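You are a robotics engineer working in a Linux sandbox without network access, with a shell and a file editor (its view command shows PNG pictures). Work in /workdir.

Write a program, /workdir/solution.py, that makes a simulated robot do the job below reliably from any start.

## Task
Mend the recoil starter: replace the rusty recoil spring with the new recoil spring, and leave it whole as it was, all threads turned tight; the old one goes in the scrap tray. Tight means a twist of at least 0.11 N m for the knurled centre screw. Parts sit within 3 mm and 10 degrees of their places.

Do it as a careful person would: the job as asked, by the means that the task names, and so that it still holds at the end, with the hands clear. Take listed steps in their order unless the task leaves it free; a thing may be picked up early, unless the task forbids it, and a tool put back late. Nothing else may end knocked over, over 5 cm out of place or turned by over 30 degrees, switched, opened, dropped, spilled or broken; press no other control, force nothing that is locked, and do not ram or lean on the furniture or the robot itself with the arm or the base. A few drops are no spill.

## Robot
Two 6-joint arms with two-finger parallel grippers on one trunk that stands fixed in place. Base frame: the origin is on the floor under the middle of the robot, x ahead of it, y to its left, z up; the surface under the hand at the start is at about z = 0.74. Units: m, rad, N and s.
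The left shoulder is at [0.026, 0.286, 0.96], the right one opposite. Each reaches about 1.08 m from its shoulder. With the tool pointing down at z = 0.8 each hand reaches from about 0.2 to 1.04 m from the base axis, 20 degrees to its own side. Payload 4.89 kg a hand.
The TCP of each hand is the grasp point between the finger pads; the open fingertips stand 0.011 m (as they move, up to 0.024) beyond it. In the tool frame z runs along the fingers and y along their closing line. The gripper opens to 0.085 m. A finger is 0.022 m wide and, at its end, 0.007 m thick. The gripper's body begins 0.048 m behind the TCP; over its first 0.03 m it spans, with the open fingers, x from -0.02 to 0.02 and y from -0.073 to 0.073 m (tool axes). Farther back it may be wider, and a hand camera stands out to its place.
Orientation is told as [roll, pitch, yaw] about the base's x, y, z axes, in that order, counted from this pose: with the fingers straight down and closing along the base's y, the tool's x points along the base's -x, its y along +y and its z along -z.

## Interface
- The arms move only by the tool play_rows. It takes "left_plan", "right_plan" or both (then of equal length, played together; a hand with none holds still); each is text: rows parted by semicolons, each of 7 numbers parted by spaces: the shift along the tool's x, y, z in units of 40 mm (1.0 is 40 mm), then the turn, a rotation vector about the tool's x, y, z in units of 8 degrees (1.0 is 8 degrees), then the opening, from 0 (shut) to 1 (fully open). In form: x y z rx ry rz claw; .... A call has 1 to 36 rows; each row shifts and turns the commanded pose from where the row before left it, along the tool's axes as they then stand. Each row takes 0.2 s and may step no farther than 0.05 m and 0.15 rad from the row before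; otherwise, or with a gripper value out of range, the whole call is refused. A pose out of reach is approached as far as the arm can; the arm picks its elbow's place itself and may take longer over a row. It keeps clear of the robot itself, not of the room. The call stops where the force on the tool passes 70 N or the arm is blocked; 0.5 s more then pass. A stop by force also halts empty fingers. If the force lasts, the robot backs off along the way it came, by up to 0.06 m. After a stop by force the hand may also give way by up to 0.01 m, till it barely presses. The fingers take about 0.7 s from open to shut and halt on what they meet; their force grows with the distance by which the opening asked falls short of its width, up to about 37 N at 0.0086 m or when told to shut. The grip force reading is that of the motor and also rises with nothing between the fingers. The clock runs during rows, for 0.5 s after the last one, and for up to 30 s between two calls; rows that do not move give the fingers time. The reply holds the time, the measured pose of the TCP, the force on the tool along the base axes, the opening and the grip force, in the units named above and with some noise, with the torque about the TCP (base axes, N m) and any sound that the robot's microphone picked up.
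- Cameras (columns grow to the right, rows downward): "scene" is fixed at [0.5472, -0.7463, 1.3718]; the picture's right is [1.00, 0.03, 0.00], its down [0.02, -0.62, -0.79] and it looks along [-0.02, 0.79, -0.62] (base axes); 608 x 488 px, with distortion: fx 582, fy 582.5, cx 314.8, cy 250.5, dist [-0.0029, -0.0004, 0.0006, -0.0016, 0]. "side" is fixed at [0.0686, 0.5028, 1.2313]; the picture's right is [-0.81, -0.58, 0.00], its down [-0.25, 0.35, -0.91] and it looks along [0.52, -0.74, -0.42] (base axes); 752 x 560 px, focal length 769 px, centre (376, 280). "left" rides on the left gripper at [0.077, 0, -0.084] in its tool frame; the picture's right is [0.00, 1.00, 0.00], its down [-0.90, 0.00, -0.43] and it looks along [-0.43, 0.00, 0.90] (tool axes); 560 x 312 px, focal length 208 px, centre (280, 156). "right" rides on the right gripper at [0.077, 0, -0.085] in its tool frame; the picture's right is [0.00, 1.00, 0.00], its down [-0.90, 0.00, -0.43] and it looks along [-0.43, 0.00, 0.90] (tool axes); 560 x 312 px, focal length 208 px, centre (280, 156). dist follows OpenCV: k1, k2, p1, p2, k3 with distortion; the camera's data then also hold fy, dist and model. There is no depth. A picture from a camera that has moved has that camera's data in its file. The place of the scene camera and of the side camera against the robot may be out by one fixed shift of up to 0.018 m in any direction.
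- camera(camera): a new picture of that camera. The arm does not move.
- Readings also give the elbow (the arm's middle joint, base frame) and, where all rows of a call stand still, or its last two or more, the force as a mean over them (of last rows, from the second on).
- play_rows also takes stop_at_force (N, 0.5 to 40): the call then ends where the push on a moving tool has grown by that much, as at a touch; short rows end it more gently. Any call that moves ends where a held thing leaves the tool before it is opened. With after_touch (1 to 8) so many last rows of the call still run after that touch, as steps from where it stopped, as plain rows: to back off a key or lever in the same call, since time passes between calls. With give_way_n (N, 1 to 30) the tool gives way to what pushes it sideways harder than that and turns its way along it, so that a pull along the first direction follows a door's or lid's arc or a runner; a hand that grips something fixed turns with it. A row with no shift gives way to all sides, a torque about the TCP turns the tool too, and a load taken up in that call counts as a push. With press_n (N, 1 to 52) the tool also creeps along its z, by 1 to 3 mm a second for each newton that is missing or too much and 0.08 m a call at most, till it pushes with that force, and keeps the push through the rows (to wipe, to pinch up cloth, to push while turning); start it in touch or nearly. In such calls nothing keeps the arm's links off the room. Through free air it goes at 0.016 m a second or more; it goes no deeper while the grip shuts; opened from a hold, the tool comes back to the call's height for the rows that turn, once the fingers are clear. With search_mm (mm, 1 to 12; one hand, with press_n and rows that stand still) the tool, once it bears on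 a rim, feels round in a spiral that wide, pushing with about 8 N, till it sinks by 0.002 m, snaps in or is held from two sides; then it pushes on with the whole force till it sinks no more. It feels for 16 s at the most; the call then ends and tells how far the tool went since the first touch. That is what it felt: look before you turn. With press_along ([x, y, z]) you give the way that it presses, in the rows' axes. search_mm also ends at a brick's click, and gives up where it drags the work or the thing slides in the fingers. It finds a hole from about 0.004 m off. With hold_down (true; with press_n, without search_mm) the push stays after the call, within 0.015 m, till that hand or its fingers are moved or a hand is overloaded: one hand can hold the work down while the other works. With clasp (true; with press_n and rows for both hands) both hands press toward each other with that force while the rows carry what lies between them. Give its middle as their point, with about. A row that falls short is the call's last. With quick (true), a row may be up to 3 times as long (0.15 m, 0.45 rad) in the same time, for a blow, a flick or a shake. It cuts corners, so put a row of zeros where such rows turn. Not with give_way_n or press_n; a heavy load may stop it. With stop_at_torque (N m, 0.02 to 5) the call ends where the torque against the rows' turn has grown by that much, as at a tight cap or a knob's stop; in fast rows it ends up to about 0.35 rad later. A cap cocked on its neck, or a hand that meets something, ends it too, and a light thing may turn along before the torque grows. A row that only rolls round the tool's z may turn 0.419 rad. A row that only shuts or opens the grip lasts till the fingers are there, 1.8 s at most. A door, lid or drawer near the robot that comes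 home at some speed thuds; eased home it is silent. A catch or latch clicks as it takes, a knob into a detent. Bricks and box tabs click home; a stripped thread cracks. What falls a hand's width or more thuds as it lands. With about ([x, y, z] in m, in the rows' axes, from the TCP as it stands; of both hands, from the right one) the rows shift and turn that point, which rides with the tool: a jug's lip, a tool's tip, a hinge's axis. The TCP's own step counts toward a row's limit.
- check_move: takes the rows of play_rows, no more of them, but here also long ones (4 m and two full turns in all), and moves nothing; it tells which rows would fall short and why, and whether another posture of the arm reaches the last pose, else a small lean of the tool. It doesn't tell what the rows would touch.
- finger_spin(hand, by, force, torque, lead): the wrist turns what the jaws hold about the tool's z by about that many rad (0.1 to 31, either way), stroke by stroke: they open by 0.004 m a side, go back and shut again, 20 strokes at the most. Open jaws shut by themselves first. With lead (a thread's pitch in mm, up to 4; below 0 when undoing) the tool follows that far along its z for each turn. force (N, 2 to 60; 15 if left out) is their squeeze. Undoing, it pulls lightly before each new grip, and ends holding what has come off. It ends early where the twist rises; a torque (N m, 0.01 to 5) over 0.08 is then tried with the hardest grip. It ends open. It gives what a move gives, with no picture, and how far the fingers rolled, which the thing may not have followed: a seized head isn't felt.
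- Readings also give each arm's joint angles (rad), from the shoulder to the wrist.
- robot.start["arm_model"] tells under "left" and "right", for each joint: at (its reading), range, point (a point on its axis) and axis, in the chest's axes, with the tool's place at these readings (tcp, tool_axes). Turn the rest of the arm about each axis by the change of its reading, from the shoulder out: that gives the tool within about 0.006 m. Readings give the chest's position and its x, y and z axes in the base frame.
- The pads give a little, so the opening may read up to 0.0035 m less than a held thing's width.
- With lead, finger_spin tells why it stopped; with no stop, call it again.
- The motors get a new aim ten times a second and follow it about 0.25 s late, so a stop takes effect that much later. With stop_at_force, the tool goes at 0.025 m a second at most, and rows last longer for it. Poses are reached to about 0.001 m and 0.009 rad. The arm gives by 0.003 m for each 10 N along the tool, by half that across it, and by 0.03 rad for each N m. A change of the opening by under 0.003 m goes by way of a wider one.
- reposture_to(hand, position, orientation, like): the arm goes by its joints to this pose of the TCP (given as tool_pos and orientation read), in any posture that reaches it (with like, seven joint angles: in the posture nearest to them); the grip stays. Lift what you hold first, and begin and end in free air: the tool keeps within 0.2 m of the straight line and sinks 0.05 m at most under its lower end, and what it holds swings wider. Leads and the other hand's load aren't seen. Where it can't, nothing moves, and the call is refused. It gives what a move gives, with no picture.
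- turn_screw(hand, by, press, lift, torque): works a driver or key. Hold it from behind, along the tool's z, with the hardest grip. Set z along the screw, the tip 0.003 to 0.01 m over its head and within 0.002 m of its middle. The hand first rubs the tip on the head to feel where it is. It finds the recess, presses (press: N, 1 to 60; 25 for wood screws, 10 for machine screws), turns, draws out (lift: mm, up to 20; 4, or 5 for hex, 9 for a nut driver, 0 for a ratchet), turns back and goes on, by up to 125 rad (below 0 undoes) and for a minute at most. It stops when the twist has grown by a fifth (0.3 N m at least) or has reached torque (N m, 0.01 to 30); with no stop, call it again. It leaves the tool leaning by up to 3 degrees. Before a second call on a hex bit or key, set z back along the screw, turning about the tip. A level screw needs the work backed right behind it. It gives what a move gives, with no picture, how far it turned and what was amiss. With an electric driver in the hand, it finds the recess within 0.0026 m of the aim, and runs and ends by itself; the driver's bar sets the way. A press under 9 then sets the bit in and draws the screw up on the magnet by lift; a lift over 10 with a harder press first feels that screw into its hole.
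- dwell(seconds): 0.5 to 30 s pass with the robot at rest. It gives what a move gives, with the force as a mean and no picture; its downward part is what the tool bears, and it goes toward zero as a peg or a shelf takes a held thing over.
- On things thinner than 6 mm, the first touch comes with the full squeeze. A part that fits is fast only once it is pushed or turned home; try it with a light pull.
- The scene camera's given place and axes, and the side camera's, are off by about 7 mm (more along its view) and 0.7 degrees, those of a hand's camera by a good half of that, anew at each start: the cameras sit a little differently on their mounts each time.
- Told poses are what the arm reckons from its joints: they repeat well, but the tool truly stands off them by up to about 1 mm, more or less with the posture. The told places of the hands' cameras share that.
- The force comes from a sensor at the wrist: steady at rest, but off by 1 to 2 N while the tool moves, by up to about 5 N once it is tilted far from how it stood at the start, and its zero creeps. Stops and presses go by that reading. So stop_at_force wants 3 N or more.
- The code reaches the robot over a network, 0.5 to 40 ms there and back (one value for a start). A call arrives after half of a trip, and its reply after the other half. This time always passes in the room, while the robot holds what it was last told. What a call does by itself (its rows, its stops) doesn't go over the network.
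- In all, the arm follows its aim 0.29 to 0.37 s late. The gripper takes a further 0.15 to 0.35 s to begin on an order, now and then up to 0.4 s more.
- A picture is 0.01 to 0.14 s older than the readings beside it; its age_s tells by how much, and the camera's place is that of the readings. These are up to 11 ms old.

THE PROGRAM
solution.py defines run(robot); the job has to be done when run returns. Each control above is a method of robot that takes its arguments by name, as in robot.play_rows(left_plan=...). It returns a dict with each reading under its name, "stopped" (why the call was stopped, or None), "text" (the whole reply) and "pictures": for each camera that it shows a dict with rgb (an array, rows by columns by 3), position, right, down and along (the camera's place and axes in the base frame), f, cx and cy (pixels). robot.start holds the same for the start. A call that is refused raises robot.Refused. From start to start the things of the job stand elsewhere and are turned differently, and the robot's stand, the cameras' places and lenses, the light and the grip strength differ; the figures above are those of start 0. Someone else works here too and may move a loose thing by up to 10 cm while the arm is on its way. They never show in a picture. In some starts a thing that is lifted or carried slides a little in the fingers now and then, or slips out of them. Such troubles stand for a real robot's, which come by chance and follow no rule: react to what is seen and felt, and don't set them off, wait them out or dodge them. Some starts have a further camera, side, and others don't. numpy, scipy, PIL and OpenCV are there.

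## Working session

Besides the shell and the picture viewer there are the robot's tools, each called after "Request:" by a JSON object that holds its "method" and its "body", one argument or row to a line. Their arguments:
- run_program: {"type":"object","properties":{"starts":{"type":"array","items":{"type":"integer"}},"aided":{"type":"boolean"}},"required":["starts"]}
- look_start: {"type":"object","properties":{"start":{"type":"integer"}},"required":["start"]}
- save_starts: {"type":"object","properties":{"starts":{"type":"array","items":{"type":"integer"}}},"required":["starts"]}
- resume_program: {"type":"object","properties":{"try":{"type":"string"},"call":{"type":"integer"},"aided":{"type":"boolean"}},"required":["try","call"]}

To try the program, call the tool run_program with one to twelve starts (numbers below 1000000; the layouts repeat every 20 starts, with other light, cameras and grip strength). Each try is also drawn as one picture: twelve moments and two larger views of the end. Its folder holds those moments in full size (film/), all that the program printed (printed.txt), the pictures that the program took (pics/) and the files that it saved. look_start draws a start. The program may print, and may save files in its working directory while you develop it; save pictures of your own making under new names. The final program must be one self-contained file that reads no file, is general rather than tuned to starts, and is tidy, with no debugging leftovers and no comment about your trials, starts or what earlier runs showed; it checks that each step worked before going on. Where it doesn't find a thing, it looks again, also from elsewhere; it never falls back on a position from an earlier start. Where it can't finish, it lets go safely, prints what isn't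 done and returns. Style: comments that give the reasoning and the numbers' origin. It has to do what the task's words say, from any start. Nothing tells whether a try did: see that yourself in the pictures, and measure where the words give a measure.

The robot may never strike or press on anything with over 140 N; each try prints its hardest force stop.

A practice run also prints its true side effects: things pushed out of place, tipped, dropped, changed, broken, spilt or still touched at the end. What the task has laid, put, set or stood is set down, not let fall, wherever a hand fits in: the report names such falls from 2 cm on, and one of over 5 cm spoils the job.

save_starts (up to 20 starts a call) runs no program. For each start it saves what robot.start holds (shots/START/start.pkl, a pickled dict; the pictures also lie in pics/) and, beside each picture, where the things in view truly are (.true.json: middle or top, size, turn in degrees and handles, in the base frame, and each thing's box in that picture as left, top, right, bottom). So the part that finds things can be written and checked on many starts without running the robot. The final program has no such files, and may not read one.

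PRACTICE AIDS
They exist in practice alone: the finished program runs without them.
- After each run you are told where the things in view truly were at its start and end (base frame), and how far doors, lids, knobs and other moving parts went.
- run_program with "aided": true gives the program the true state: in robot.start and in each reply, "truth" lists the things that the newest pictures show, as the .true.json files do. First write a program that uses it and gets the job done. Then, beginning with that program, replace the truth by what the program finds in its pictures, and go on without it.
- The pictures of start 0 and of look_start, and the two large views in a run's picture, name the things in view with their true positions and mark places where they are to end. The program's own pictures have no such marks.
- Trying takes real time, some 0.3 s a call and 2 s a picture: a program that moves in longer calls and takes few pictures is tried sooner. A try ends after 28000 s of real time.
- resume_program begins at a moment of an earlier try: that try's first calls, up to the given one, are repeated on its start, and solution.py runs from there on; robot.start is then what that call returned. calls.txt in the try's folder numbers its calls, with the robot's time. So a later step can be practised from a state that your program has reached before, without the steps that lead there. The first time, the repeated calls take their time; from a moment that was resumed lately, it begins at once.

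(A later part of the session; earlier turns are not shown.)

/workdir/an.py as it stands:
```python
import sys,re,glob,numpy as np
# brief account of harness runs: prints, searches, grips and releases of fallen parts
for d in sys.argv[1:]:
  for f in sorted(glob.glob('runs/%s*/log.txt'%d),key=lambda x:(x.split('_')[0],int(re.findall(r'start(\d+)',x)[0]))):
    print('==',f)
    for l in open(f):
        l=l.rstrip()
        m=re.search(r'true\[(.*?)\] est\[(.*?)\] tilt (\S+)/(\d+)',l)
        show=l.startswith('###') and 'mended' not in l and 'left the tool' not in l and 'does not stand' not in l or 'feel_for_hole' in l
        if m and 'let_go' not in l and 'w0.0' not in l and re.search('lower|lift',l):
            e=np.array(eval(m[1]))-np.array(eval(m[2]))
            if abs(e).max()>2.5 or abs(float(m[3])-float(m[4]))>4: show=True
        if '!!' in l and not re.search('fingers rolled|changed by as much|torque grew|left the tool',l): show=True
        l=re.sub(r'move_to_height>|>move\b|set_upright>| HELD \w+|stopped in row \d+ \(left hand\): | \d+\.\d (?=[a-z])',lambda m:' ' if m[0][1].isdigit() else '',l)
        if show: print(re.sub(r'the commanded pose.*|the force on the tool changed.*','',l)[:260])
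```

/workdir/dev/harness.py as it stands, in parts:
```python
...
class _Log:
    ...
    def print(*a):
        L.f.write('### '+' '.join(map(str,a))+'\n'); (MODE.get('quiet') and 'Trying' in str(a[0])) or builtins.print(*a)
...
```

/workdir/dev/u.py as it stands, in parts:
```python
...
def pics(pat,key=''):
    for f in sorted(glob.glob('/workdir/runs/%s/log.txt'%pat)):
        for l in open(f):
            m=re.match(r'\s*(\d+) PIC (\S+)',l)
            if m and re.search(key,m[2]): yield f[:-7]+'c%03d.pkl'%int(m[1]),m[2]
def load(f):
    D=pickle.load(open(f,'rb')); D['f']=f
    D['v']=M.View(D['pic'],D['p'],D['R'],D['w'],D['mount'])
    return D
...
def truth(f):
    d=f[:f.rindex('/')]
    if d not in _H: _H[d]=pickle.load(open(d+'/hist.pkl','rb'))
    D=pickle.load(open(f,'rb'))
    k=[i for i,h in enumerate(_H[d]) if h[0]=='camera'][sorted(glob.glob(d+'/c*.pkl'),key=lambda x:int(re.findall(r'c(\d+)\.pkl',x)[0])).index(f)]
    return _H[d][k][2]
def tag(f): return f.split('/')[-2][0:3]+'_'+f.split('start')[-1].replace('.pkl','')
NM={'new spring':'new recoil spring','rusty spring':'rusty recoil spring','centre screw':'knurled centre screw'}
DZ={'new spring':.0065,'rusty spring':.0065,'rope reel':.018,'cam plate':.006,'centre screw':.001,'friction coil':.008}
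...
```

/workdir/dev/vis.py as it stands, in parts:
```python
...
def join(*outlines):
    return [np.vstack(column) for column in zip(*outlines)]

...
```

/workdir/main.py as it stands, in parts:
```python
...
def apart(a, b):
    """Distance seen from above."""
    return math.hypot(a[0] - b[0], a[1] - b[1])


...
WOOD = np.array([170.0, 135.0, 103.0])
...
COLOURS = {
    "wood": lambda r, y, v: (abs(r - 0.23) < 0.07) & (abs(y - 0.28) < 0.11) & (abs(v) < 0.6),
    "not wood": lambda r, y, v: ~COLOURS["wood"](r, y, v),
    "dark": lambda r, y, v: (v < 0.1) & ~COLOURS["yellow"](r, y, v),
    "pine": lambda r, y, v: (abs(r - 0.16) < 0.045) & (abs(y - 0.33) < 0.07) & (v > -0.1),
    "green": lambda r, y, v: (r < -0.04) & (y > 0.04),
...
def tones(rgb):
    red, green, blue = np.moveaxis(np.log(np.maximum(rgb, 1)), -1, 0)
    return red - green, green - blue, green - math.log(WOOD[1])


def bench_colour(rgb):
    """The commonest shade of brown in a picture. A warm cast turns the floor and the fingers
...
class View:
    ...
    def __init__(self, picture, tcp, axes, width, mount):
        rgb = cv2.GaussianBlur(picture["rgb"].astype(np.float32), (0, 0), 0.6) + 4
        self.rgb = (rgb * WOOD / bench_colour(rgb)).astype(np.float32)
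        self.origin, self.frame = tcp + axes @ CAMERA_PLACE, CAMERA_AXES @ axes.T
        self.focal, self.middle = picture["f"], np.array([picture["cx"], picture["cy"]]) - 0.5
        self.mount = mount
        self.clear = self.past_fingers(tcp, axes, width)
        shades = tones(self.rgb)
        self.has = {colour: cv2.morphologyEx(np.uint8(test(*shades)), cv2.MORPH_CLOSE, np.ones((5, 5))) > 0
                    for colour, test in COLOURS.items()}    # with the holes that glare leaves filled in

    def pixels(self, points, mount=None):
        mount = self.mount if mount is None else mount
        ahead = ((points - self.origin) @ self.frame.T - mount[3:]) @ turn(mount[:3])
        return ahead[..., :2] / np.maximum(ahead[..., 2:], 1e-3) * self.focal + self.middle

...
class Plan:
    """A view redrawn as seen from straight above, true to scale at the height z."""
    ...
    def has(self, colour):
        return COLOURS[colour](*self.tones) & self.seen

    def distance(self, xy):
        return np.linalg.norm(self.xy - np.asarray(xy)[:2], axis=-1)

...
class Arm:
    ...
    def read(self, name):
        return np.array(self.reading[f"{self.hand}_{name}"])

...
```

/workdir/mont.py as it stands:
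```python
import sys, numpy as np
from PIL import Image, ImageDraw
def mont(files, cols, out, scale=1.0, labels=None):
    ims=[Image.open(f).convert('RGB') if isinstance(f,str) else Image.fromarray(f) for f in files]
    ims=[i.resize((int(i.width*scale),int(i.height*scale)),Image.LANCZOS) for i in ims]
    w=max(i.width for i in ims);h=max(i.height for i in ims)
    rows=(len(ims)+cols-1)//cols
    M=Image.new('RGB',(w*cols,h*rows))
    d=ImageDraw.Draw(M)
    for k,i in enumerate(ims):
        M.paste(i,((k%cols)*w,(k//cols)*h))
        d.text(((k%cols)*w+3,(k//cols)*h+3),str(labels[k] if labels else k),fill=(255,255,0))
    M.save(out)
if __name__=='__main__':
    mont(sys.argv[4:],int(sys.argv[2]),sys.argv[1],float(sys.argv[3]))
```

Request:
{"method": "run_program", "body": {
  "starts": [269,219,278,223,232,237,216,247,50],
  "aided": true
}}

```text
start 269: the program ran to its end; ended at 857 s after 279 calls; force stops 0; side effects: none; picture: runs/043_start269/film.png
truly, at the start (base frame, m): new recoil spring middle [0.464, -0.01, 0.747], turned -30.0 degrees; rope reel middle [0.56, 0.17, 0.785], turned -90.0 degrees; yellow starter pawl middle [0.56, 0.152, 0.8], turned -90.0 degrees; yellow starter pawl middle [0.56, 0.188, 0.8], turned 90.0 degrees; cam plate middle [0.56, 0.17, 0.815], turned -90.0 degrees; knurled centre screw middle [0.56, 0.17, 0.823], turned -90.0 degrees; scrap tray top [0.52, -0.135, 0.744], turned 90.0 degrees; scrap tray middle [0.52, -0.135, 0.754], turned -90.0 degrees; rubber damper middle [0.648, -0.47, 0.756], turned -90.0 degrees; bronze pivot bush middle [0.59, -0.47, 0.757], turned -90.0 degrees; blue retaining cap middle [0.706, -0.47, 0.754], turned -90.0 degrees; starter leaflet middle [0.791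, 0.112, 0.873], turned -104.0 degrees
truly, at the end (base frame, m): new recoil spring middle [0.56, 0.169, 0.761], turned -30.0 degrees; rope reel middle [0.559, 0.17, 0.785], turned -89.0 degrees; yellow starter pawl middle [0.56, 0.151, 0.8], turned -89.0 degrees; yellow starter pawl middle [0.559, 0.189, 0.8], turned 91.0 degrees; friction coil middle [0.56, 0.17, 0.801], turned 1.0 degrees; cam plate middle [0.561, 0.17, 0.815], turned 140.0 degrees; knurled centre screw middle [0.56, 0.17, 0.823], turned 9.0 degrees; rusty recoil spring middle [0.522, -0.136, 0.75], turned -90.0 degrees; scrap tray top [0.52, -0.135, 0.744], turned 90.0 degrees; starter leaflet middle [0.791, 0.112, 0.873], turned -104.0 degrees; scrap tray middle [0.52, -0.135, 0.754], turned -90.0 degrees
Trying again: stopped in row 9 (left hand): the held thing left the tool; the commanded pose is now the measured one.
Trying again: the rope reel does not show where it was put.
The starter is mended, and the rusty spring is in the scrap tray.

start 219: the program ran to its end; ended at 620 s after 235 calls; force stops 0; side effects: rs screw on the floor; picture: runs/043_start219/film.png
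truly, at the start (base frame, m): new recoil spring middle [0.31, 0.114, 0.747], turned -3.0 degrees; rope reel middle [0.51, 0.17, 0.785], turned -90.0 degrees; yellow starter pawl middle [0.51, 0.152, 0.8], turned -90.0 degrees; yellow starter pawl middle [0.51, 0.188, 0.8], turned 90.0 degrees; cam plate middle [0.51, 0.17, 0.815], turned -90.0 degrees; knurled centre screw middle [0.51, 0.17, 0.823], turned -90.0 degrees; scrap tray top [0.47, -0.135, 0.744], turned 90.0 degrees; scrap tray middle [0.47, -0.135, 0.754], turned -90.0 degrees; starter leaflet middle [0.769, 0.142, 0.873], turned -92.0 degrees; rubber damper middle [0.598, -0.47, 0.756], turned -90.0 degrees; bronze pivot bush middle [0.54, -0.47, 0.757], turned -90.0 degrees; blue retaining cap middle [0.656, -0.47, 0.754], turned -90.0 degrees; rubber damper middle [0.598, -0.52, 0.756], turned -90.0 degrees; bronze pivot bush middle [0.54, -0.52, 0.757], turned -90.0 degrees
truly, at the end (base frame, m): new recoil spring middle [0.51, 0.17, 0.761], turned -3.0 degrees; rope reel middle [0.51, 0.17, 0.785], turned -88.0 degrees; yellow starter pawl middle [0.511, 0.151, 0.8], turned -88.0 degrees; yellow starter pawl middle [0.509, 0.188, 0.8], turned 92.0 degrees; cam plate middle [0.51, 0.17, 0.815], turned -91.0 degrees; knurled centre screw middle [0.352, -0.221, 0.013], turned 85.0 degrees; rusty recoil spring middle [0.47, -0.136, 0.75], turned -90.0 degrees; scrap tray top [0.47, -0.135, 0.744], turned 90.0 degrees; starter leaflet middle [0.769, 0.142, 0.873], turned -92.0 degrees; bronze pivot bush middle [0.54, -0.52, 0.757], turned -90.0 degrees; scrap tray middle [0.47, -0.135, 0.754], turned -90.0 degrees; bronze pivot bush middle [0.54, -0.47, 0.757], turned -90.0 degrees; rubber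 damper middle [0.598, -0.52, 0.756], turned -90.0 degrees; rubber damper middle [0.598, -0.47, 0.756], turned -90.0 degrees; needle bearing middle [0.656, -0.62, 0.773], turned -90.0 degrees; blue retaining cap middle [0.656, -0.52, 0.754], turned -90.0 degrees
Trying again: the cam plate is not in the fingers.
Trying again: stopped in row 9 (left hand): the held thing left the tool; the commanded pose is now the measured one.
Trying again: the centre screw does not stand where it was.
Trying again: the centre screw does not stand where it was.
Stopped: the centre screw is nowhere to be seen within reach. Not done: put the screw back and turn it tight.

start 278: the program ran to its end; ended at 837 s after 260 calls; force stops 0; side effects: none; picture: runs/043_start278/film.png
truly, at the start (base frame, m): new recoil spring middle [0.394, 0.029, 0.747], turned -16.0 degrees; rope reel middle [0.51, 0.17, 0.785], turned -90.0 degrees; yellow starter pawl middle [0.51, 0.152, 0.8], turned -90.0 degrees; yellow starter pawl middle [0.51, 0.189, 0.8], turned 90.0 degrees; friction coil middle [0.51, 0.17, 0.801], turned -90.0 degrees; cam plate middle [0.51, 0.17, 0.815], turned -90.0 degrees; knurled centre screw middle [0.51, 0.17, 0.823], turned -90.0 degrees; scrap tray top [0.47, -0.135, 0.744], turned 90.0 degrees; scrap tray middle [0.47, -0.135, 0.754], turned -90.0 degrees; starter leaflet middle [0.728, 0.091, 0.873], turned -103.0 degrees; starter grips carton middle [0.95, 0.5, 0.78], turned -83.0 degrees
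truly, at the end (base frame, m): new recoil spring middle [0.51, 0.171, 0.761], turned -16.0 degrees; rope reel middle [0.51, 0.17, 0.785], turned -90.0 degrees; yellow starter pawl middle [0.51, 0.152, 0.8], turned -90.0 degrees; yellow starter pawl middle [0.509, 0.189, 0.8], turned 91.0 degrees; friction coil middle [0.51, 0.17, 0.801], turned 2.0 degrees; cam plate middle [0.51, 0.17, 0.815], turned -90.0 degrees; knurled centre screw middle [0.51, 0.17, 0.823], turned 10.0 degrees; rusty recoil spring middle [0.469, -0.135, 0.75], turned -86.0 degrees; scrap tray top [0.47, -0.135, 0.744], turned 90.0 degrees; starter leaflet middle [0.728, 0.091, 0.873], turned -103.0 degrees; scrap tray middle [0.47, -0.135, 0.754], turned -90.0 degrees; bronze pivot bush middle [0.54, -0.52, 0.757], turned -90.0 degrees; bronze pivot bush middle [0.54, -0.47, 0.757], turned -90.0 degrees; rubber damper middle [0.598, -0.52, 0.756], turned -90.0 degrees; rubber damper middle [0.598, -0.47, 0.756], turned -90.0 degrees; needle bearing middle [0.656, -0.62, 0.773], turned -90.0 degrees
Trying again: the rope reel is not in the fingers.
The starter is mended, and the rusty spring is in the scrap tray.

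start 223: the program ran to its end; ended at 717 s after 214 calls; force stops 0; side effects: none; picture: runs/043_start223/film.png
truly, at the start (base frame, m): new recoil spring middle [0.389, -0.006, 0.747], turned 168.0 degrees; rope reel middle [0.56, 0.17, 0.785], turned -90.0 degrees; yellow starter pawl middle [0.56, 0.152, 0.8], turned -90.0 degrees; yellow starter pawl middle [0.56, 0.188, 0.8], turned 90.0 degrees; cam plate middle [0.56, 0.17, 0.815], turned -90.0 degrees; knurled centre screw middle [0.56, 0.17, 0.823], turned -90.0 degrees; scrap tray top [0.52, -0.135, 0.744], turned 90.0 degrees; scrap tray middle [0.52, -0.135, 0.754], turned -90.0 degrees; rubber damper middle [0.648, -0.47, 0.756], turned -90.0 degrees; blue retaining cap middle [0.706, -0.47, 0.754], turned -90.0 degrees; bronze pivot bush middle [0.59, -0.47, 0.757], turned -90.0 degrees; rubber damper middle [0.648, -0.52, 0.756], turned -90.0 degrees; blue retaining cap middle [0.706, -0.52, 0.754], turned -90.0 degrees; bronze pivot bush middle [0.59, -0.52, 0.757], turned -90.0 degrees; hand cleaner tin middle [1.015, -0.38, 0.79], turned -100.0 degrees
truly, at the end (base frame, m): new recoil spring middle [0.56, 0.169, 0.761], turned 167.0 degrees; rope reel middle [0.561, 0.17, 0.785], turned -87.0 degrees; yellow starter pawl middle [0.562, 0.151, 0.8], turned -87.0 degrees; yellow starter pawl middle [0.56, 0.188, 0.8], turned 93.0 degrees; friction coil middle [0.56, 0.17, 0.801], turned -87.0 degrees; cam plate middle [0.56, 0.17, 0.815], turned -90.0 degrees; knurled centre screw middle [0.56, 0.17, 0.823], turned 9.0 degrees; rusty recoil spring middle [0.519, -0.136, 0.75], turned -90.0 degrees; scrap tray top [0.52, -0.135, 0.744], turned 90.0 degrees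; starter leaflet middle [0.866, 0.128, 0.873], turned -87.0 degrees; scrap tray middle [0.52, -0.135, 0.754], turned -90.0 degrees; bronze pivot bush middle [0.59, -0.52, 0.757], turned -90.0 degrees; bronze pivot bush middle [0.59, -0.47, 0.757], turned -90.0 degrees; rubber damper middle [0.648, -0.52, 0.756], turned -90.0 degrees; rubber damper middle [0.648, -0.47, 0.756], turned -90.0 degrees
The starter is mended, and the rusty spring is in the scrap tray.

start 232: the program ran to its end; ended at 703 s after 218 calls; force stops 0; side effects: none; picture: runs/043_start232/film.png
truly, at the start (base frame, m): new recoil spring middle [0.581, -0.032, 0.747], turned -19.0 degrees; rope reel middle [0.71, 0.12, 0.785], turned -90.0 degrees; yellow starter pawl middle [0.71, 0.102, 0.8], turned -90.0 degrees; yellow starter pawl middle [0.71, 0.138, 0.8], turned 90.0 degrees; friction coil middle [0.71, 0.12, 0.801], turned -90.0 degrees; cam plate middle [0.71, 0.12, 0.815], turned -90.0 degrees; knurled centre screw middle [0.71, 0.12, 0.823], turned -90.0 degrees; scrap tray top [0.67, -0.185, 0.744], turned 90.0 degrees; scrap tray middle [0.67, -0.185, 0.754], turned -90.0 degrees
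truly, at the end (base frame, m): new recoil spring middle [0.71, 0.12, 0.761], turned -18.0 degrees; rope reel middle [0.71, 0.12, 0.785], turned -91.0 degrees; yellow starter pawl middle [0.71, 0.101, 0.8], turned -91.0 degrees; yellow starter pawl middle [0.71, 0.138, 0.8], turned 89.0 degrees; friction coil middle [0.71, 0.12, 0.801], turned -89.0 degrees; cam plate middle [0.71, 0.12, 0.815], turned -89.0 degrees; knurled centre screw middle [0.71, 0.12, 0.823], turned -171.0 degrees; rusty recoil spring middle [0.673, -0.187, 0.75], turned -84.0 degrees; scrap tray top [0.67, -0.185, 0.744], turned 90.0 degrees; starter leaflet middle [1.026, 0.07, 0.873], turned -102.0 degrees; scrap tray middle [0.67, -0.185, 0.754], turned -90.0 degrees
Trying again: the cam plate is no longer where it was.
The starter is mended, and the rusty spring is in the scrap tray.

start 237: the program ran to its end; ended at 712 s after 217 calls; force stops 0; side effects: none; picture: runs/043_start237/film.png
truly, at the start (base frame, m): new recoil spring middle [0.305, 0.032, 0.747], turned -70.0 degrees; rope reel middle [0.51, 0.12, 0.785], turned -90.0 degrees; yellow starter pawl middle [0.51, 0.102, 0.8], turned -90.0 degrees; yellow starter pawl middle [0.51, 0.138, 0.8], turned 90.0 degrees; cam plate middle [0.51, 0.12, 0.815], turned -90.0 degrees; knurled centre screw middle [0.51, 0.12, 0.823], turned -90.0 degrees; scrap tray top [0.47, -0.185, 0.744], turned 90.0 degrees; scrap tray middle [0.47, -0.185, 0.754], turned -90.0 degrees; starter leaflet middle [0.717, 0.001, 0.873], turned -100.0 degrees; bronze pivot bush middle [0.54, -0.52, 0.757], turned -90.0 degrees; rubber damper middle [0.598, -0.52, 0.756], turned -90.0 degrees; blue retaining cap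 middle [0.656, -0.52, 0.754], turned -90.0 degrees; bronze pivot bush middle [0.54, -0.57, 0.757], turned -90.0 degrees
truly, at the end (base frame, m): new recoil spring middle [0.51, 0.121, 0.761], turned -71.0 degrees; rope reel middle [0.51, 0.12, 0.785], turned -88.0 degrees; yellow starter pawl middle [0.511, 0.102, 0.8], turned -88.0 degrees; yellow starter pawl middle [0.509, 0.139, 0.8], turned 92.0 degrees; cam plate middle [0.509, 0.12, 0.815], turned -90.0 degrees; knurled centre screw middle [0.51, 0.12, 0.823], turned 170.0 degrees; rusty recoil spring middle [0.469, -0.186, 0.75], turned -90.0 degrees; scrap tray top [0.47, -0.185, 0.744], turned 90.0 degrees; starter leaflet middle [0.717, 0.001, 0.873], turned -100.0 degrees; scrap tray middle [0.47, -0.185, 0.754], turned -90.0 degrees; bronze pivot bush middle [0.54, -0.57, 0.757], turned -90.0 degrees; bronze pivot bush middle [0.54, -0.52, 0.757], turned -90.0 degrees; rubber damper middle [0.598, -0.57, 0.756], turned -90.0 degrees; rubber damper middle [0.598, -0.52, 0.756], turned -90.0 degrees; needle bearing middle [0.656, -0.67, 0.773], turned -90.0 degrees; blue retaining cap middle [0.656, -0.57, 0.754], turned -90.0 degrees
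The starter is mended, and the rusty spring is in the scrap tray.

start 216: the program ran to its end; ended at 751 s after 226 calls; force stops 0; side effects: none; picture: runs/043_start216/film.png
truly, at the start (base frame, m): new recoil spring middle [0.409, 0.037, 0.747], turned -149.0 degrees; rope reel middle [0.56, 0.07, 0.785], turned -90.0 degrees; yellow starter pawl middle [0.56, 0.052, 0.8], turned -90.0 degrees; yellow starter pawl middle [0.56, 0.088, 0.8], turned 90.0 degrees; friction coil middle [0.56, 0.07, 0.801], turned -90.0 degrees; cam plate middle [0.56, 0.07, 0.815], turned -90.0 degrees; knurled centre screw middle [0.56, 0.07, 0.823], turned -90.0 degrees; scrap tray top [0.52, -0.235, 0.744], turned 90.0 degrees; scrap tray middle [0.52, -0.235, 0.754], turned -90.0 degrees; starter leaflet middle [0.789, 0.073, 0.873], turned -100.0 degrees; rubber damper middle [0.648, -0.57, 0.756], turned -90.0 degrees; bronze pivot bush middle [0.59, -0.57, 0.757], turned -90.0 degrees; blue retaining cap middle [0.706, -0.57, 0.754], turned -90.0 degrees
truly, at the end (base frame, m): new recoil spring middle [0.56, 0.071, 0.761], turned -145.0 degrees; rope reel middle [0.56, 0.071, 0.785], turned -88.0 degrees; yellow starter pawl middle [0.561, 0.052, 0.8], turned -88.0 degrees; yellow starter pawl middle [0.559, 0.089, 0.8], turned 92.0 degrees; friction coil middle [0.56, 0.07, 0.801], turned -88.0 degrees; cam plate middle [0.56, 0.07, 0.815], turned -90.0 degrees; knurled centre screw middle [0.56, 0.07, 0.823], turned 81.0 degrees; rusty recoil spring middle [0.519, -0.237, 0.75], turned -90.0 degrees; scrap tray top [0.52, -0.235, 0.744], turned 90.0 degrees; starter leaflet middle [0.789, 0.073, 0.873], turned -100.0 degrees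; scrap tray middle [0.52, -0.235, 0.754], turned -90.0 degrees; bronze pivot bush middle [0.59, -0.57, 0.757], turned -90.0 degrees; rubber damper middle [0.648, -0.57, 0.756], turned -90.0 degrees; rubber damper middle [0.648, -0.62, 0.756], turned -90.0 degrees
Trying again: the new spring is no longer where it was.
The starter is mended, and the rusty spring is in the scrap tray.

start 247: the program ran to its end; ended at 730 s after 225 calls; force stops 0; side effects: none; picture: runs/043_start247/film.png
truly, at the start (base frame, m): new recoil spring middle [0.473, 0.163, 0.747], turned -139.0 degrees; rope reel middle [0.66, 0.17, 0.785], turned -90.0 degrees; yellow starter pawl middle [0.66, 0.152, 0.8], turned -90.0 degrees; yellow starter pawl middle [0.66, 0.188, 0.8], turned 90.0 degrees; friction coil middle [0.66, 0.17, 0.801], turned -90.0 degrees; cam plate middle [0.66, 0.17, 0.815], turned -90.0 degrees; knurled centre screw middle [0.66, 0.17, 0.823], turned -90.0 degrees; scrap tray top [0.62, -0.135, 0.744], turned 90.0 degrees; scrap tray middle [0.62, -0.135, 0.754], turned -90.0 degrees
truly, at the end (base frame, m): new recoil spring middle [0.661, 0.17, 0.761], turned -137.0 degrees; rope reel middle [0.66, 0.17, 0.785], turned -90.0 degrees; yellow starter pawl middle [0.66, 0.151, 0.8], turned -90.0 degrees; yellow starter pawl middle [0.66, 0.188, 0.8], turned 90.0 degrees; friction coil middle [0.66, 0.17, 0.801], turned -90.0 degrees; cam plate middle [0.66, 0.169, 0.815], turned -90.0 degrees; knurled centre screw middle [0.66, 0.17, 0.823], turned 83.0 degrees; rusty recoil spring middle [0.618, -0.135, 0.75], turned -90.0 degrees; scrap tray top [0.62, -0.135, 0.744], turned 90.0 degrees; starter leaflet middle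 [0.931, 0.099, 0.873], turned -87.0 degrees; scrap tray middle [0.62, -0.135, 0.754], turned -90.0 degrees
The starter is mended, and the rusty spring is in the scrap tray.

start 50: the program ran to its end; ended at 719 s after 223 calls; force stops 0; side effects: none; picture: runs/043_start50/film.png
truly, at the start (base frame, m): new recoil spring middle [0.504, 0.193, 0.747], turned 23.0 degrees; rope reel middle [0.66, 0.17, 0.785], turned -90.0 degrees; yellow starter pawl middle [0.66, 0.152, 0.8], turned -90.0 degrees; yellow starter pawl middle [0.66, 0.188, 0.8], turned 90.0 degrees; friction coil middle [0.66, 0.17, 0.801], turned -90.0 degrees; cam plate middle [0.66, 0.17, 0.815], turned -90.0 degrees; knurled centre screw middle [0.66, 0.17, 0.823], turned -90.0 degrees; scrap tray top [0.62, -0.135, 0.744], turned 90.0 degrees; scrap tray middle [0.62, -0.135, 0.754], turned -90.0 degrees; starter leaflet middle [0.974, 0.14, 0.873], turned -94.0 degrees
truly, at the end (base frame, m): new recoil spring middle [0.66, 0.171, 0.761], turned 23.0 degrees; rope reel middle [0.66, 0.17, 0.785], turned -93.0 degrees; yellow starter pawl middle [0.659, 0.151, 0.8], turned -93.0 degrees; yellow starter pawl middle [0.66, 0.188, 0.8], turned 87.0 degrees; friction coil middle [0.66, 0.17, 0.801], turned -93.0 degrees; cam plate middle [0.661, 0.17, 0.815], turned -87.0 degrees; knurled centre screw middle [0.66, 0.17, 0.823], turned 80.0 degrees; rusty recoil spring middle [0.621, -0.137, 0.75], turned -90.0 degrees; scrap tray top [0.62, -0.135, 0.744], turned 90.0 degrees; starter leaflet middle [0.974, 0.14, 0.873], turned -94.0 degrees; scrap tray middle [0.62, -0.135, 0.754], turned -90.0 degrees
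Trying again: the cam plate is no longer where it was.
The starter is mended, and the rusty spring is in the scrap tray.
```

```bash
cd /workdir && python3 an.py 043 | grep -v 'out of reach' | grep -v FALLEN | cut -c1-200 | head -40; cat > dev/tr.py <<'E'
import pickle,sys
h=pickle.load(open('/workdir/runs/%s/hist.pkl'%sys.argv[1],'rb'))
last=None
for i,(n,st,T) in enumerate(h):
    c=[v for k,v in T.items() if sys.argv[2] in k]
    k=None if not c else (tuple(round(x,3) for x in c[0]['centre']),c[0].get('tilt'),c[0].get('yaw'))
    if k!=last and i>=int(sys.argv[3]): print(i+1,st[-50:],k)
    last=k
E
python3 dev/tr.py 043_start219 'centre screw' 150 | head -30; python3 dev/tr.py 043_start269 'cam plate' 70 | head -20
```

```text
== runs/043_start50/log.txt
### Trying again: the cam plate is no longer where it was.
== runs/043_start216/log.txt
### Trying again: the new spring is no longer where it was.
== runs/043_start219/log.txt
### Trying again: the cam plate is not in the fingers.
204  screw_home>withdraw>let_go>grip p[507.8, 135.5, 870.3] o[0.0, -0.0, 0.0] w30.0 F[0.9, 0.5, 0.0] !! heard: thud
### Stopped: the centre screw is nowhere to be seen within reach. Not done: put the screw back and turn it tight.
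== runs/043_start223/log.txt
== runs/043_start232/log.txt
### Trying again: the cam plate is no longer where it was.
== runs/043_start237/log.txt
176  onto_post>insert>feel_for_hole p[508.5, 120.7, 837.9] o[-0.01, -0.02, -0.01] w26.0 F[1.1, -0.4, -0.2] p true[-0.1, -0.4, 28.9] est[0.4, 0.5, 29.3] tilt 1/1 !! the left tool went since the first t
== runs/043_start247/log.txt
== runs/043_start269/log.txt
### Trying again: the rope reel does not show where it was put.
== runs/043_start278/log.txt
 93  onto_bench>carry>lift>move p[510.3, 170.7, 836.4] o[-0.0, 0.0, 1.6] w13.9 F[-2.1, 0.4, 1.3]  true[0.6, 0.4, 69.4] est[-0.0, -0.2, 38.9] tilt 0/0 !! the held thing left the tool; 
### Trying again: the rope reel is not in the fingers.
201 screw_home>take>close_on>grip ((0.5, 0.006, 0.763), 0, 83.0)
202 screw_home>insert>carry>lift>move_to_height>move ((0.499, 0.006, 0.846), 0, 83.0)
203 screw_home>insert>carry>move ((0.183, -0.108, 0.67), 82, -5.0)
204 screw_home>withdraw>let_go>grip ((0.357, -0.218, 0.017), 166, 102.0)
205 screw_home>withdraw>move_to_height>move ((0.352, -0.221, 0.013), 180, 85.0)
74 take>close_on>grip ((0.56, 0.169, 0.815), 0, -90.0)
75 onto_bench>carry>lift>move_to_height>move ((0.56, 0.17, 0.838), 0, -90.0)
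76 onto_bench>carry>move ((0.51, 0.332, 0.746), 0, 140.0)
90 onto_bench>carry>lift>move_to_height>move ((0.509, 0.332, 0.839), 0, 140.0)
91 onto_bench>carry>move ((0.47, 0.355, 0.839), 0, 140.0)
92 onto_bench>lower>move_to_height>move ((0.47, 0.355, 0.746), 0, 140.0)
240 onto_post>insert>carry>lift>move_to_height>move ((0.47, 0.355, 0.838), 0, 140.0)
241 onto_post>insert>carry>move ((0.56, 0.17, 0.838), 0, 140.0)
242 onto_post>insert>settle>move ((0.56, 0.17, 0.831), 0, 140.0)
243 onto_post>insert>lower>move_to_height>move ((0.561, 0.17, 0.815), 0, 140.0)
```

```bash
cd /workdir && sed -n '/^19[6-9] \|^20[0-5] /p' runs/043_start219/log.txt | cut -c1-260; grep -n 'not in the fingers' -B6 runs/043_start219/log.txt | cut -c1-240 | head -12; echo; grep -h 'left the tool' runs/0{2,3,4}*/log.txt | grep -v '###' | wc -l;  grep 'does not show' -B7 runs/043_start269/log.txt | cut -c1-220; python3 dev/tr.py 043_start269 'rope reel' 90 | head
```

```text
196 PIC screw_home>take>look
197  551.8 screw_home>take>reach_for>settle>move p[498.0, 4.0, 807.8] o[0.0, -0.0, 0.0] w38.0 F[1.0, 0.1, 0.4]
198  553.1 screw_home>take>reach_for>settle>move p[498.8, 4.9, 807.7] o[-0.01, -0.0, 0.0] w38.0 F[0.6, 0.2, 0.4]
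199  554.3 screw_home>take>reach_for>settle>move p[497.7, 4.9, 807.2] o[0.0, 0.0, -0.01] w38.0 F[0.8, 0.7, 0.4]
200  556.2 screw_home>take>reach_for>move p[498.7, 4.8, 787.2] o[0.0, -0.0, 0.0] w38.0 F[0.9, 0.3, 0.0]
201  557.7 screw_home>take>close_on>grip p[498.7, 4.8, 787.3] o[0.0, -0.0, 0.0] w23.5 F[0.8, 0.1, 0.1]
202  562.1 screw_home>insert>carry>lift>move_to_height>move p[498.6, 4.9, 870.6] o[0.0, -0.0, 0.0] w23.5 F[0.7, 0.6, -1.0] HELD knurl true[-0.4, 1.0, 25.6] est[0.3, -0.2, 25.3] tilt 0/0
203  564.4 screw_home>insert>carry>move p[507.9, 136.8, 870.8] o[0.0, -0.0, 0.0] w0.0 F[0.7, -1.0, 0.1] HELD knurl true[325.3, -245.4, 200.4] est[0.3, -0.2, 25.3] tilt 82/0 !! stopped in row 9 (left hand): the held thing left the tool; the commanded pose is no
204  565.9 screw_home>withdraw>let_go>grip p[507.8, 135.5, 870.3] o[0.0, -0.0, 0.0] w30.0 F[0.9, 0.5, 0.0] !! heard: thud
205  567.3 screw_home>withdraw>move_to_height>move p[507.6, 135.7, 879.5] o[0.0, -0.0, 0.0] w30.0 F[0.9, 0.3, -0.4]
188-161 PIC take>look
189-    DET cam plate z0.740 sup 1.00 off 0.5
190-162  492.4 take>reach_for>settle>move p[408.9, 349.1, 788.7] o[0.0, -0.0, -0.0] w40.3 F[0.8, 0.4, 0.1]
191-163  494.3 take>reach_for>move p[408.8, 349.1, 769.3] o[0.0, -0.0, -0.0] w40.3 F[1.0, 0.3, 0.0]
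192-164  495.7 take>close_on>grip p[408.9, 349.1, 769.4] o[-0.0, 0.0, 0.0] w26.0 F[0.9, 0.2, 0.6]
193-165  500.1 onto_post>insert>carry>lift>move_to_height>move p[408.9, 349.1, 854.9] o[0.0, 0.0, 0.0] w0.0 F[1.0, 0.0, -0.3] HELD cam p true[-1.4, -1.1, 114.9] est[-0.1, -0.2, 29.4] tilt 0/0 !! stopped in row 20 (left hand): the held thing
194:### Trying again: the cam plate is not in the fingers.

12
108  369.2 onto_bench>carry>lift>move_to_height>move p[559.8, 169.4, 871.0] o[0.0, -0.0, 1.6] w56.0 F[0.1, -0.2, -1.3] HELD rope  true[-0.4, -0.3, 39.0] est[-0.3, -0.2, 39.0] tilt 0/0
109  372.0 onto_bench>carry>move p[385.1, 169.9, 871.2] o[0.0, -0.0, 1.6] w56.0 F[0.0, -0.1, -1.4] HELD rope  true[0.1, -0.0, 39.2] est[-0.3, -0.2, 39.0] tilt 0/0
110  376.8 onto_bench>lower>move_to_height>move p[384.8, 169.7, 779.0] o[0.0, -0.0, 1.6] w56.0 F[-0.4, -0.4, 0.5] HELD rope  true[-0.1, -0.3, 39.0] est[-0.3, -0.2, 39.0] tilt 0/0 !! stopped in row 21 (left hand): the for
111  378.1 onto_bench>release>let_go>grip p[384.8, 169.7, 779.0] o[0.0, -0.0, 1.6] w70.0 F[0.2, -0.3, 0.0]
112  380.6 onto_bench>release>move p[385.1, 169.7, 813.7] o[0.0, -0.0, 1.6] w70.0 F[0.2, 0.0, 0.2]
113 PIC onto_bench>expect>look
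    DET rope reel z0.740 sup - off False
### Trying again: the rope reel does not show where it was put.
108 onto_bench>carry>lift>move_to_height>move ((0.56, 0.17, 0.85), 0, -90.0)
109 onto_bench>carry>move ((0.385, 0.17, 0.85), 0, -90.0)
110 onto_bench>lower>move_to_height>move ((0.385, 0.17, 0.758), 0, -90.0)
143 take>take>close_on>grip ((0.384, 0.17, 0.758), 0, -90.0)
144 onto_bench>carry>lift>move_to_height>move ((0.385, 0.17, 0.851), 0, -90.0)
145 onto_bench>carry>move ((0.385, 0.169, 0.85), 0, -90.0)
146 onto_bench>lower>move_to_height>move ((0.384, 0.17, 0.758), 0, -90.0)
203 onto_post>insert>carry>lift>move_to_height>move ((0.385, 0.17, 0.85), 0, -90.0)
204 onto_post>insert>carry>move ((0.56, 0.169, 0.85), 0, -89.0)
205 onto_post>insert>settle>move ((0.56, 0.169, 0.843), 0, -89.0)
```

```bash
cd /workdir/dev && cat > t13.py <<'E'
from u import *
ims=[]
for run in ('043_start269','043_start223'):
  for f,st in pics(run,'take|expect'):
    D=pickle.load(open(f,'rb')); T=truth(f); c=T.get('cam plate')
    if c and M.apart(c['centre'],D['p'])<0.01 and D['p'][2]-c['centre'][2]<0.075 and c['centre'][2]<0.8:
        D=load(f); v=D['v']; px=v.pixels(np.array(c['centre'])); x,y=px.astype(int)
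        ims.append(cv2.resize(D['pic']['rgb'][max(y-55,0):y+55,x-55:x+55],None,fx=3,fy=3,interpolation=cv2.INTER_CUBIC)); print(tag(f),c['yaw'])
mont(ims[:4],4,'/workdir/m.png')
E
python3 t13.py; python3 -c "
import json;print([t for t in json.load(open('/workdir/shots/0/pics/000_scene.true.json')) if 'cam' in t['name'] or 'reel' in t['name']])" 2>&1 | cut -c1-900
```

```text
043_269/c086 140.0
043_269/c095 140.0
043_269/c236 140.0
043_223/c078 -90.0
043_223/c169 -90.0
Traceback (most recent call last):
  File "<string>", line 2, in <module>
    import json;print([t for t in json.load(open('/workdir/shots/0/pics/000_scene.true.json')) if 'cam' in t['name'] or 'reel' in t['name']])
                                                                                                           ~^^^^^^^^
TypeError: string indices must be integers, not 'str'
```

View /workdir/m.png

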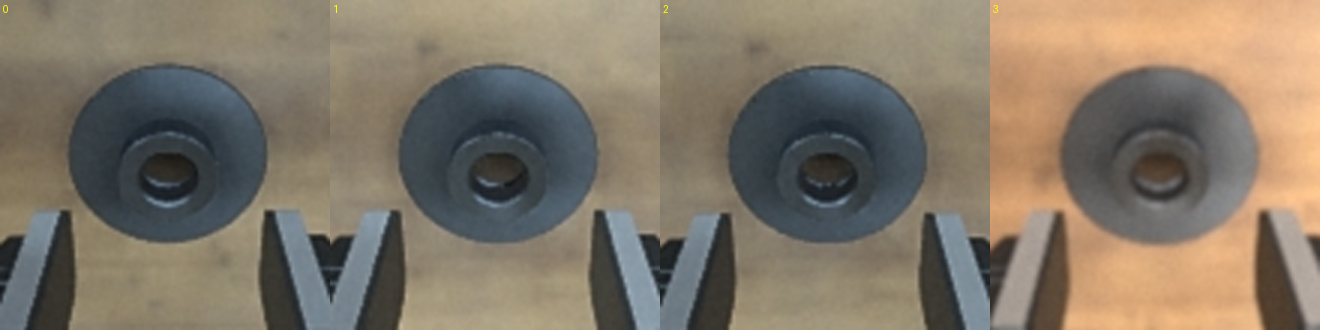

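```bash
cd /workdir/dev && cat > t14.py <<'E'
from u import *
import collections
parts=[M.NEW_SPRING,M.OLD_SPRING,M.REEL,M.CAM_PLATE,M.SCREW]
res=collections.defaultdict(list)
def shares(v,part,xy,z):
    pl=M.Plan(v,xy,part.rings[-1][2]+0.01,z+part.face); d=pl.distance(xy); sh=[]
    for c,a,b,s in part.rings:
        ring=(d>=a)&(d<=b); w=pl.has(c) if s>0 else pl.seen&~pl.has(c)
        sh.append(w[ring].mean()/max(pl.seen[ring].mean(),0.55))
    return sh
for pat in sys.argv[1:]:
  for f in sorted(glob.glob('/workdir/runs/%s/log.txt'%pat)):
    L=open(f).read().split('\n'); cur=None
    for l in L:
        m=re.match(r'\s*(\d+) PIC (\S+)',l)
        if m: cur=(f[:-7]+'c%03d.pkl'%int(m[1]),m[2]); D=None; continue
        m=re.match(r'\s+DET (.*) z(\S+) sup (\S+) off (\S+)',l)
        if not m: continue
        th=[p for p in vars(M).values() if isinstance(p,M.Thing) and p.name==m[1]][0]; z=float(m[2])
        T=truth(cur[0]); D=D or load(cur[0])
        if th in parts:
            t=T.get(NM.get(th.name,th.name))
            if not t or t.get('tilt') or abs(t['centre'][2]-DZ[th.name]-z)>0.003: continue
            xy=np.array(t['centre'][:2])
            if M.apart(xy,D['p'])>0.03 and D['p'][2]<1: continue
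        elif th is M.TRAY: 
            xy=np.array(T['scrap tray']['centre'][:2]) if 'scrap tray' in T else None
            if D.get('held'): continue
        elif th is M.STARTER or th is M.STAND:
            e=re.search(r'post \[(.*?)\] stand \[(.*?)\]','\n'.join(L)); xy=np.array(e[1 if th is M.STARTER else 2].split(),float)
        else: continue
        if xy is None: continue
        res[th.name,z,'high' if D['p'][2]>1 else 'low'].append((shares(D['v'],th,xy,z),tag(cur[0]),th))
for k,v in sorted(res.items()):
    th=v[0][2]; print(k,len(v))
    for i,r in enumerate(th.rings):
        o=sorted(v,key=lambda x:x[0][i]); print('     ',r[0],r[3],[(round(float(x[0][i]),2),x[1][4:]) for x in o[:2]],'med %.2f'%o[len(o)//2][0][i]) if o[0][0][i]<abs(r[3])*1.25+0.02 else None
E
python3 t14.py '043*' '036*'
```

```text
('cam plate', 0.74, 'low') 63
('cam plate', 0.809, 'low') 57
      steel -0.6 [(0.7, '223/c181'), (0.75, '223/c067')] med 1.00
('centre screw', 0.762, 'low') 57
('new spring', 0.74, 'high') 19
      blue -0.8 [(1.0, '216/c033'), (1.0, '219/c033')] med 1.00
('new spring', 0.74, 'low') 41
      blue -0.8 [(1.0, '216/c124'), (1.0, '216/c133')] med 1.00
('new spring', 0.754, 'low') 19
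      blue -0.8 [(1.0, '216/c150'), (1.0, '219/c133')] med 1.00
('rope reel', 0.74, 'low') 64
      cream 0.6 [(0.5, '269/c113'), (0.53, '269/c140')] med 0.93
('rope reel', 0.767, 'low') 59
      cream 0.6 [(0.62, '269/c211'), (0.81, '216/c169')] med 0.92
('rusty spring', 0.744, 'low') 19
('rusty spring', 0.754, 'low') 38
('scrap tray', 0.74, 'high') 19
      grey 0.7 [(0.83, '41/c030'), (1.0, '216/c030')] med 1.00
('scrap tray', 0.74, 'low') 19
('screw stand', 0.74, 'high') 19
('screw stand', 0.74, 'low') 19
('starter', 0.74, 'high') 19
```

```bash
cd /workdir/dev && cat > t15.py <<'E'
from u import *
ims=[]
for f,nm,part in (('043_start269/c113','rope reel',M.REEL),('043_start269/c211','rope reel',M.REEL),('043_start216/c169','rope reel',M.REEL),('043_start223/c181','cam plate',M.CAM_PLATE)):
    f='/workdir/runs/%s.pkl'%f; D=load(f); v=D['v']; t=truth(f)[nm]
    pl=M.Plan(v,t['centre'],0.07,t['centre'][2]-DZ[nm]+part.face); d=pl.distance(t['centre'])
    ring=((d>0.036)&(d<0.049) if part is M.REEL else (d>0.032)&(d<0.04))&pl.seen
    print(tag(f),[np.percentile(x[ring],[5,25,50,75,95]).round(2).tolist() for x in pl.tones])
    ims.append(D['pic']['rgb'][:,130:430]); 
    o=np.uint8(np.clip(v.rgb,0,255)); o[M.COLOURS[part.widest.colour](*M.tones(v.rgb))]=(255,0,255); ims.append(o[:,130:430])
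mont(ims[::2]+ims[1::2],4,'/workdir/m.png')
# tones of the reel's flange over all starts
import collections
A=[]
for f,st in pics('0[34]*','expect|take>look|locate'):
    D=pickle.load(open(f,'rb'))
    t=[x for x in D['truth'] or [] if x['name']=='rope reel']
    if not t or t[0].get('tilt') or M.apart(t[0]['centre'],D['p'])>0.02: continue
    t=t[0]; v=load(f)['v']; pl=M.Plan(v,t['centre'],0.07,t['centre'][2]-0.004); d=pl.distance(t['centre']); ring=(d>0.038)&(d<0.048)&pl.seen
    A.append([np.percentile(x[ring],q) for x in pl.tones for q in (20,80)])
print(len(A)); print(np.percentile(A,[0,2,50,98,100],axis=0).round(2))
E
python3 t15.py
```

```text
043_269/c113 [[0.06, 0.07, 0.12, 0.17, 0.18], [0.12, 0.12, 0.13, 0.15, 0.5], [0.26, 0.39, 0.47, 0.48, 0.48]]
043_269/c211 [[0.06, 0.07, 0.09, 0.13, 0.16], [0.12, 0.12, 0.15, 0.16, 0.38], [0.09, 0.31, 0.41, 0.44, 0.44]]
043_216/c169 [[0.05, 0.06, 0.06, 0.07, 0.16], [0.15, 0.16, 0.16, 0.18, 0.45], [0.1, 0.25, 0.36, 0.46, 0.55]]
043_223/c181 [[-0.02, -0.02, 0.04, 0.4, 0.74], [-0.03, 0.05, 0.12, 0.15, 0.18], [-1.03, -0.23, 0.3, 0.42, 0.43]]
405
[[-0.1  -0.01 -0.05  0.05 -0.64  0.36]
 [-0.02  0.02 -0.01  0.12 -0.5   0.41]
 [ 0.02  0.04  0.11  0.14  0.35  0.56]
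 [ 0.06  0.08  0.15  0.18  0.49  0.68]
 [ 0.07  0.17  0.16  0.2   0.51  0.74]]
```

View /workdir/m.png

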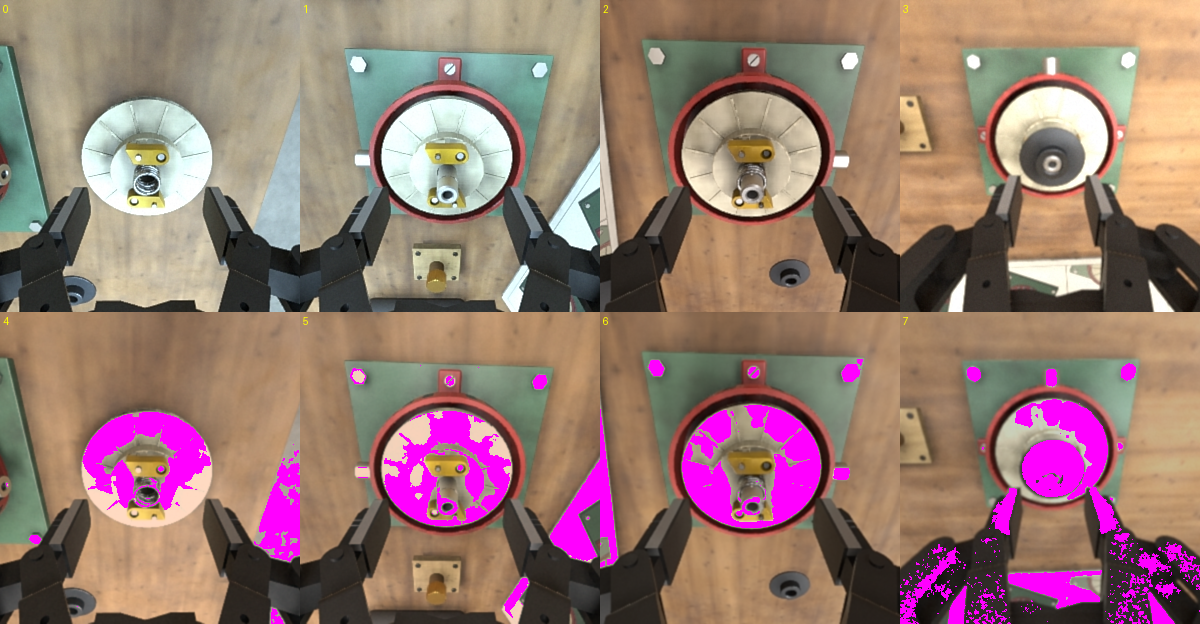

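```bash
cd /workdir && python3 - <<'E'
s=open('main.py').read()
s=s.replace('''        self.rgb = (rgb * WOOD / bench_colour(rgb)).astype(np.float32)
''','''        gain = WOOD / bench_colour(rgb)
        self.rgb = np.minimum(rgb * gain, 259 * gain.min()).astype(np.float32)     # what is burnt out stays white
''')
open('main.py','w').write(s)
E
cd dev && cat > t16.py <<'E'
from u import *
A=[];B=[]
for f,st in pics('0[34]*','expect|take>look|locate|hunt>look_down'):
    D=pickle.load(open(f,'rb'))
    t=[x for x in D['truth'] or [] if x['name']=='cam plate']
    if not t or t[0].get('tilt') or M.apart(t[0]['centre'],D['p'])>0.02: continue
    t=t[0]; v=load(f)['v']; pl=M.Plan(v,t['centre'],0.05,t['centre'][2]-0.003); d=pl.distance(t['centre']); ring=(d>0.013)&(d<0.024)&pl.seen
    out=(d>0.032)&(d<0.04)&pl.seen; st=pl.has('steel'); V=pl.tones[2]
    A.append([(st&(V<k))[ring].mean() for k in (9,.3,.25,.2,.1)]+[1-(st&(V<k))[out].mean() for k in (9,.3,.25,.2,.1)])
print(len(A)); print(np.percentile(A,[0,2,50],axis=0).round(2))
E
python3 t16.py; python3 t14.py '043*' '036*' | grep -B1 '^  ' | grep -v blue
```

```text
303
[[0.9  0.38 0.18 0.08 0.01 0.68 0.99 0.99 0.99 1.  ]
 [0.93 0.71 0.55 0.4  0.19 0.88 1.   1.   1.   1.  ]
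 [1.   1.   1.   1.   1.   1.   1.   1.   1.   1.  ]]
('cam plate', 0.809, 'low') 57
      steel -0.6 [(0.68, '223/c181'), (0.73, '223/c067')] med 1.00
--
('new spring', 0.74, 'high') 19
('new spring', 0.74, 'low') 41
('new spring', 0.754, 'low') 19
--
('scrap tray', 0.74, 'high') 19
      grey 0.7 [(0.83, '41/c030'), (1.0, '216/c030')] med 1.00
```

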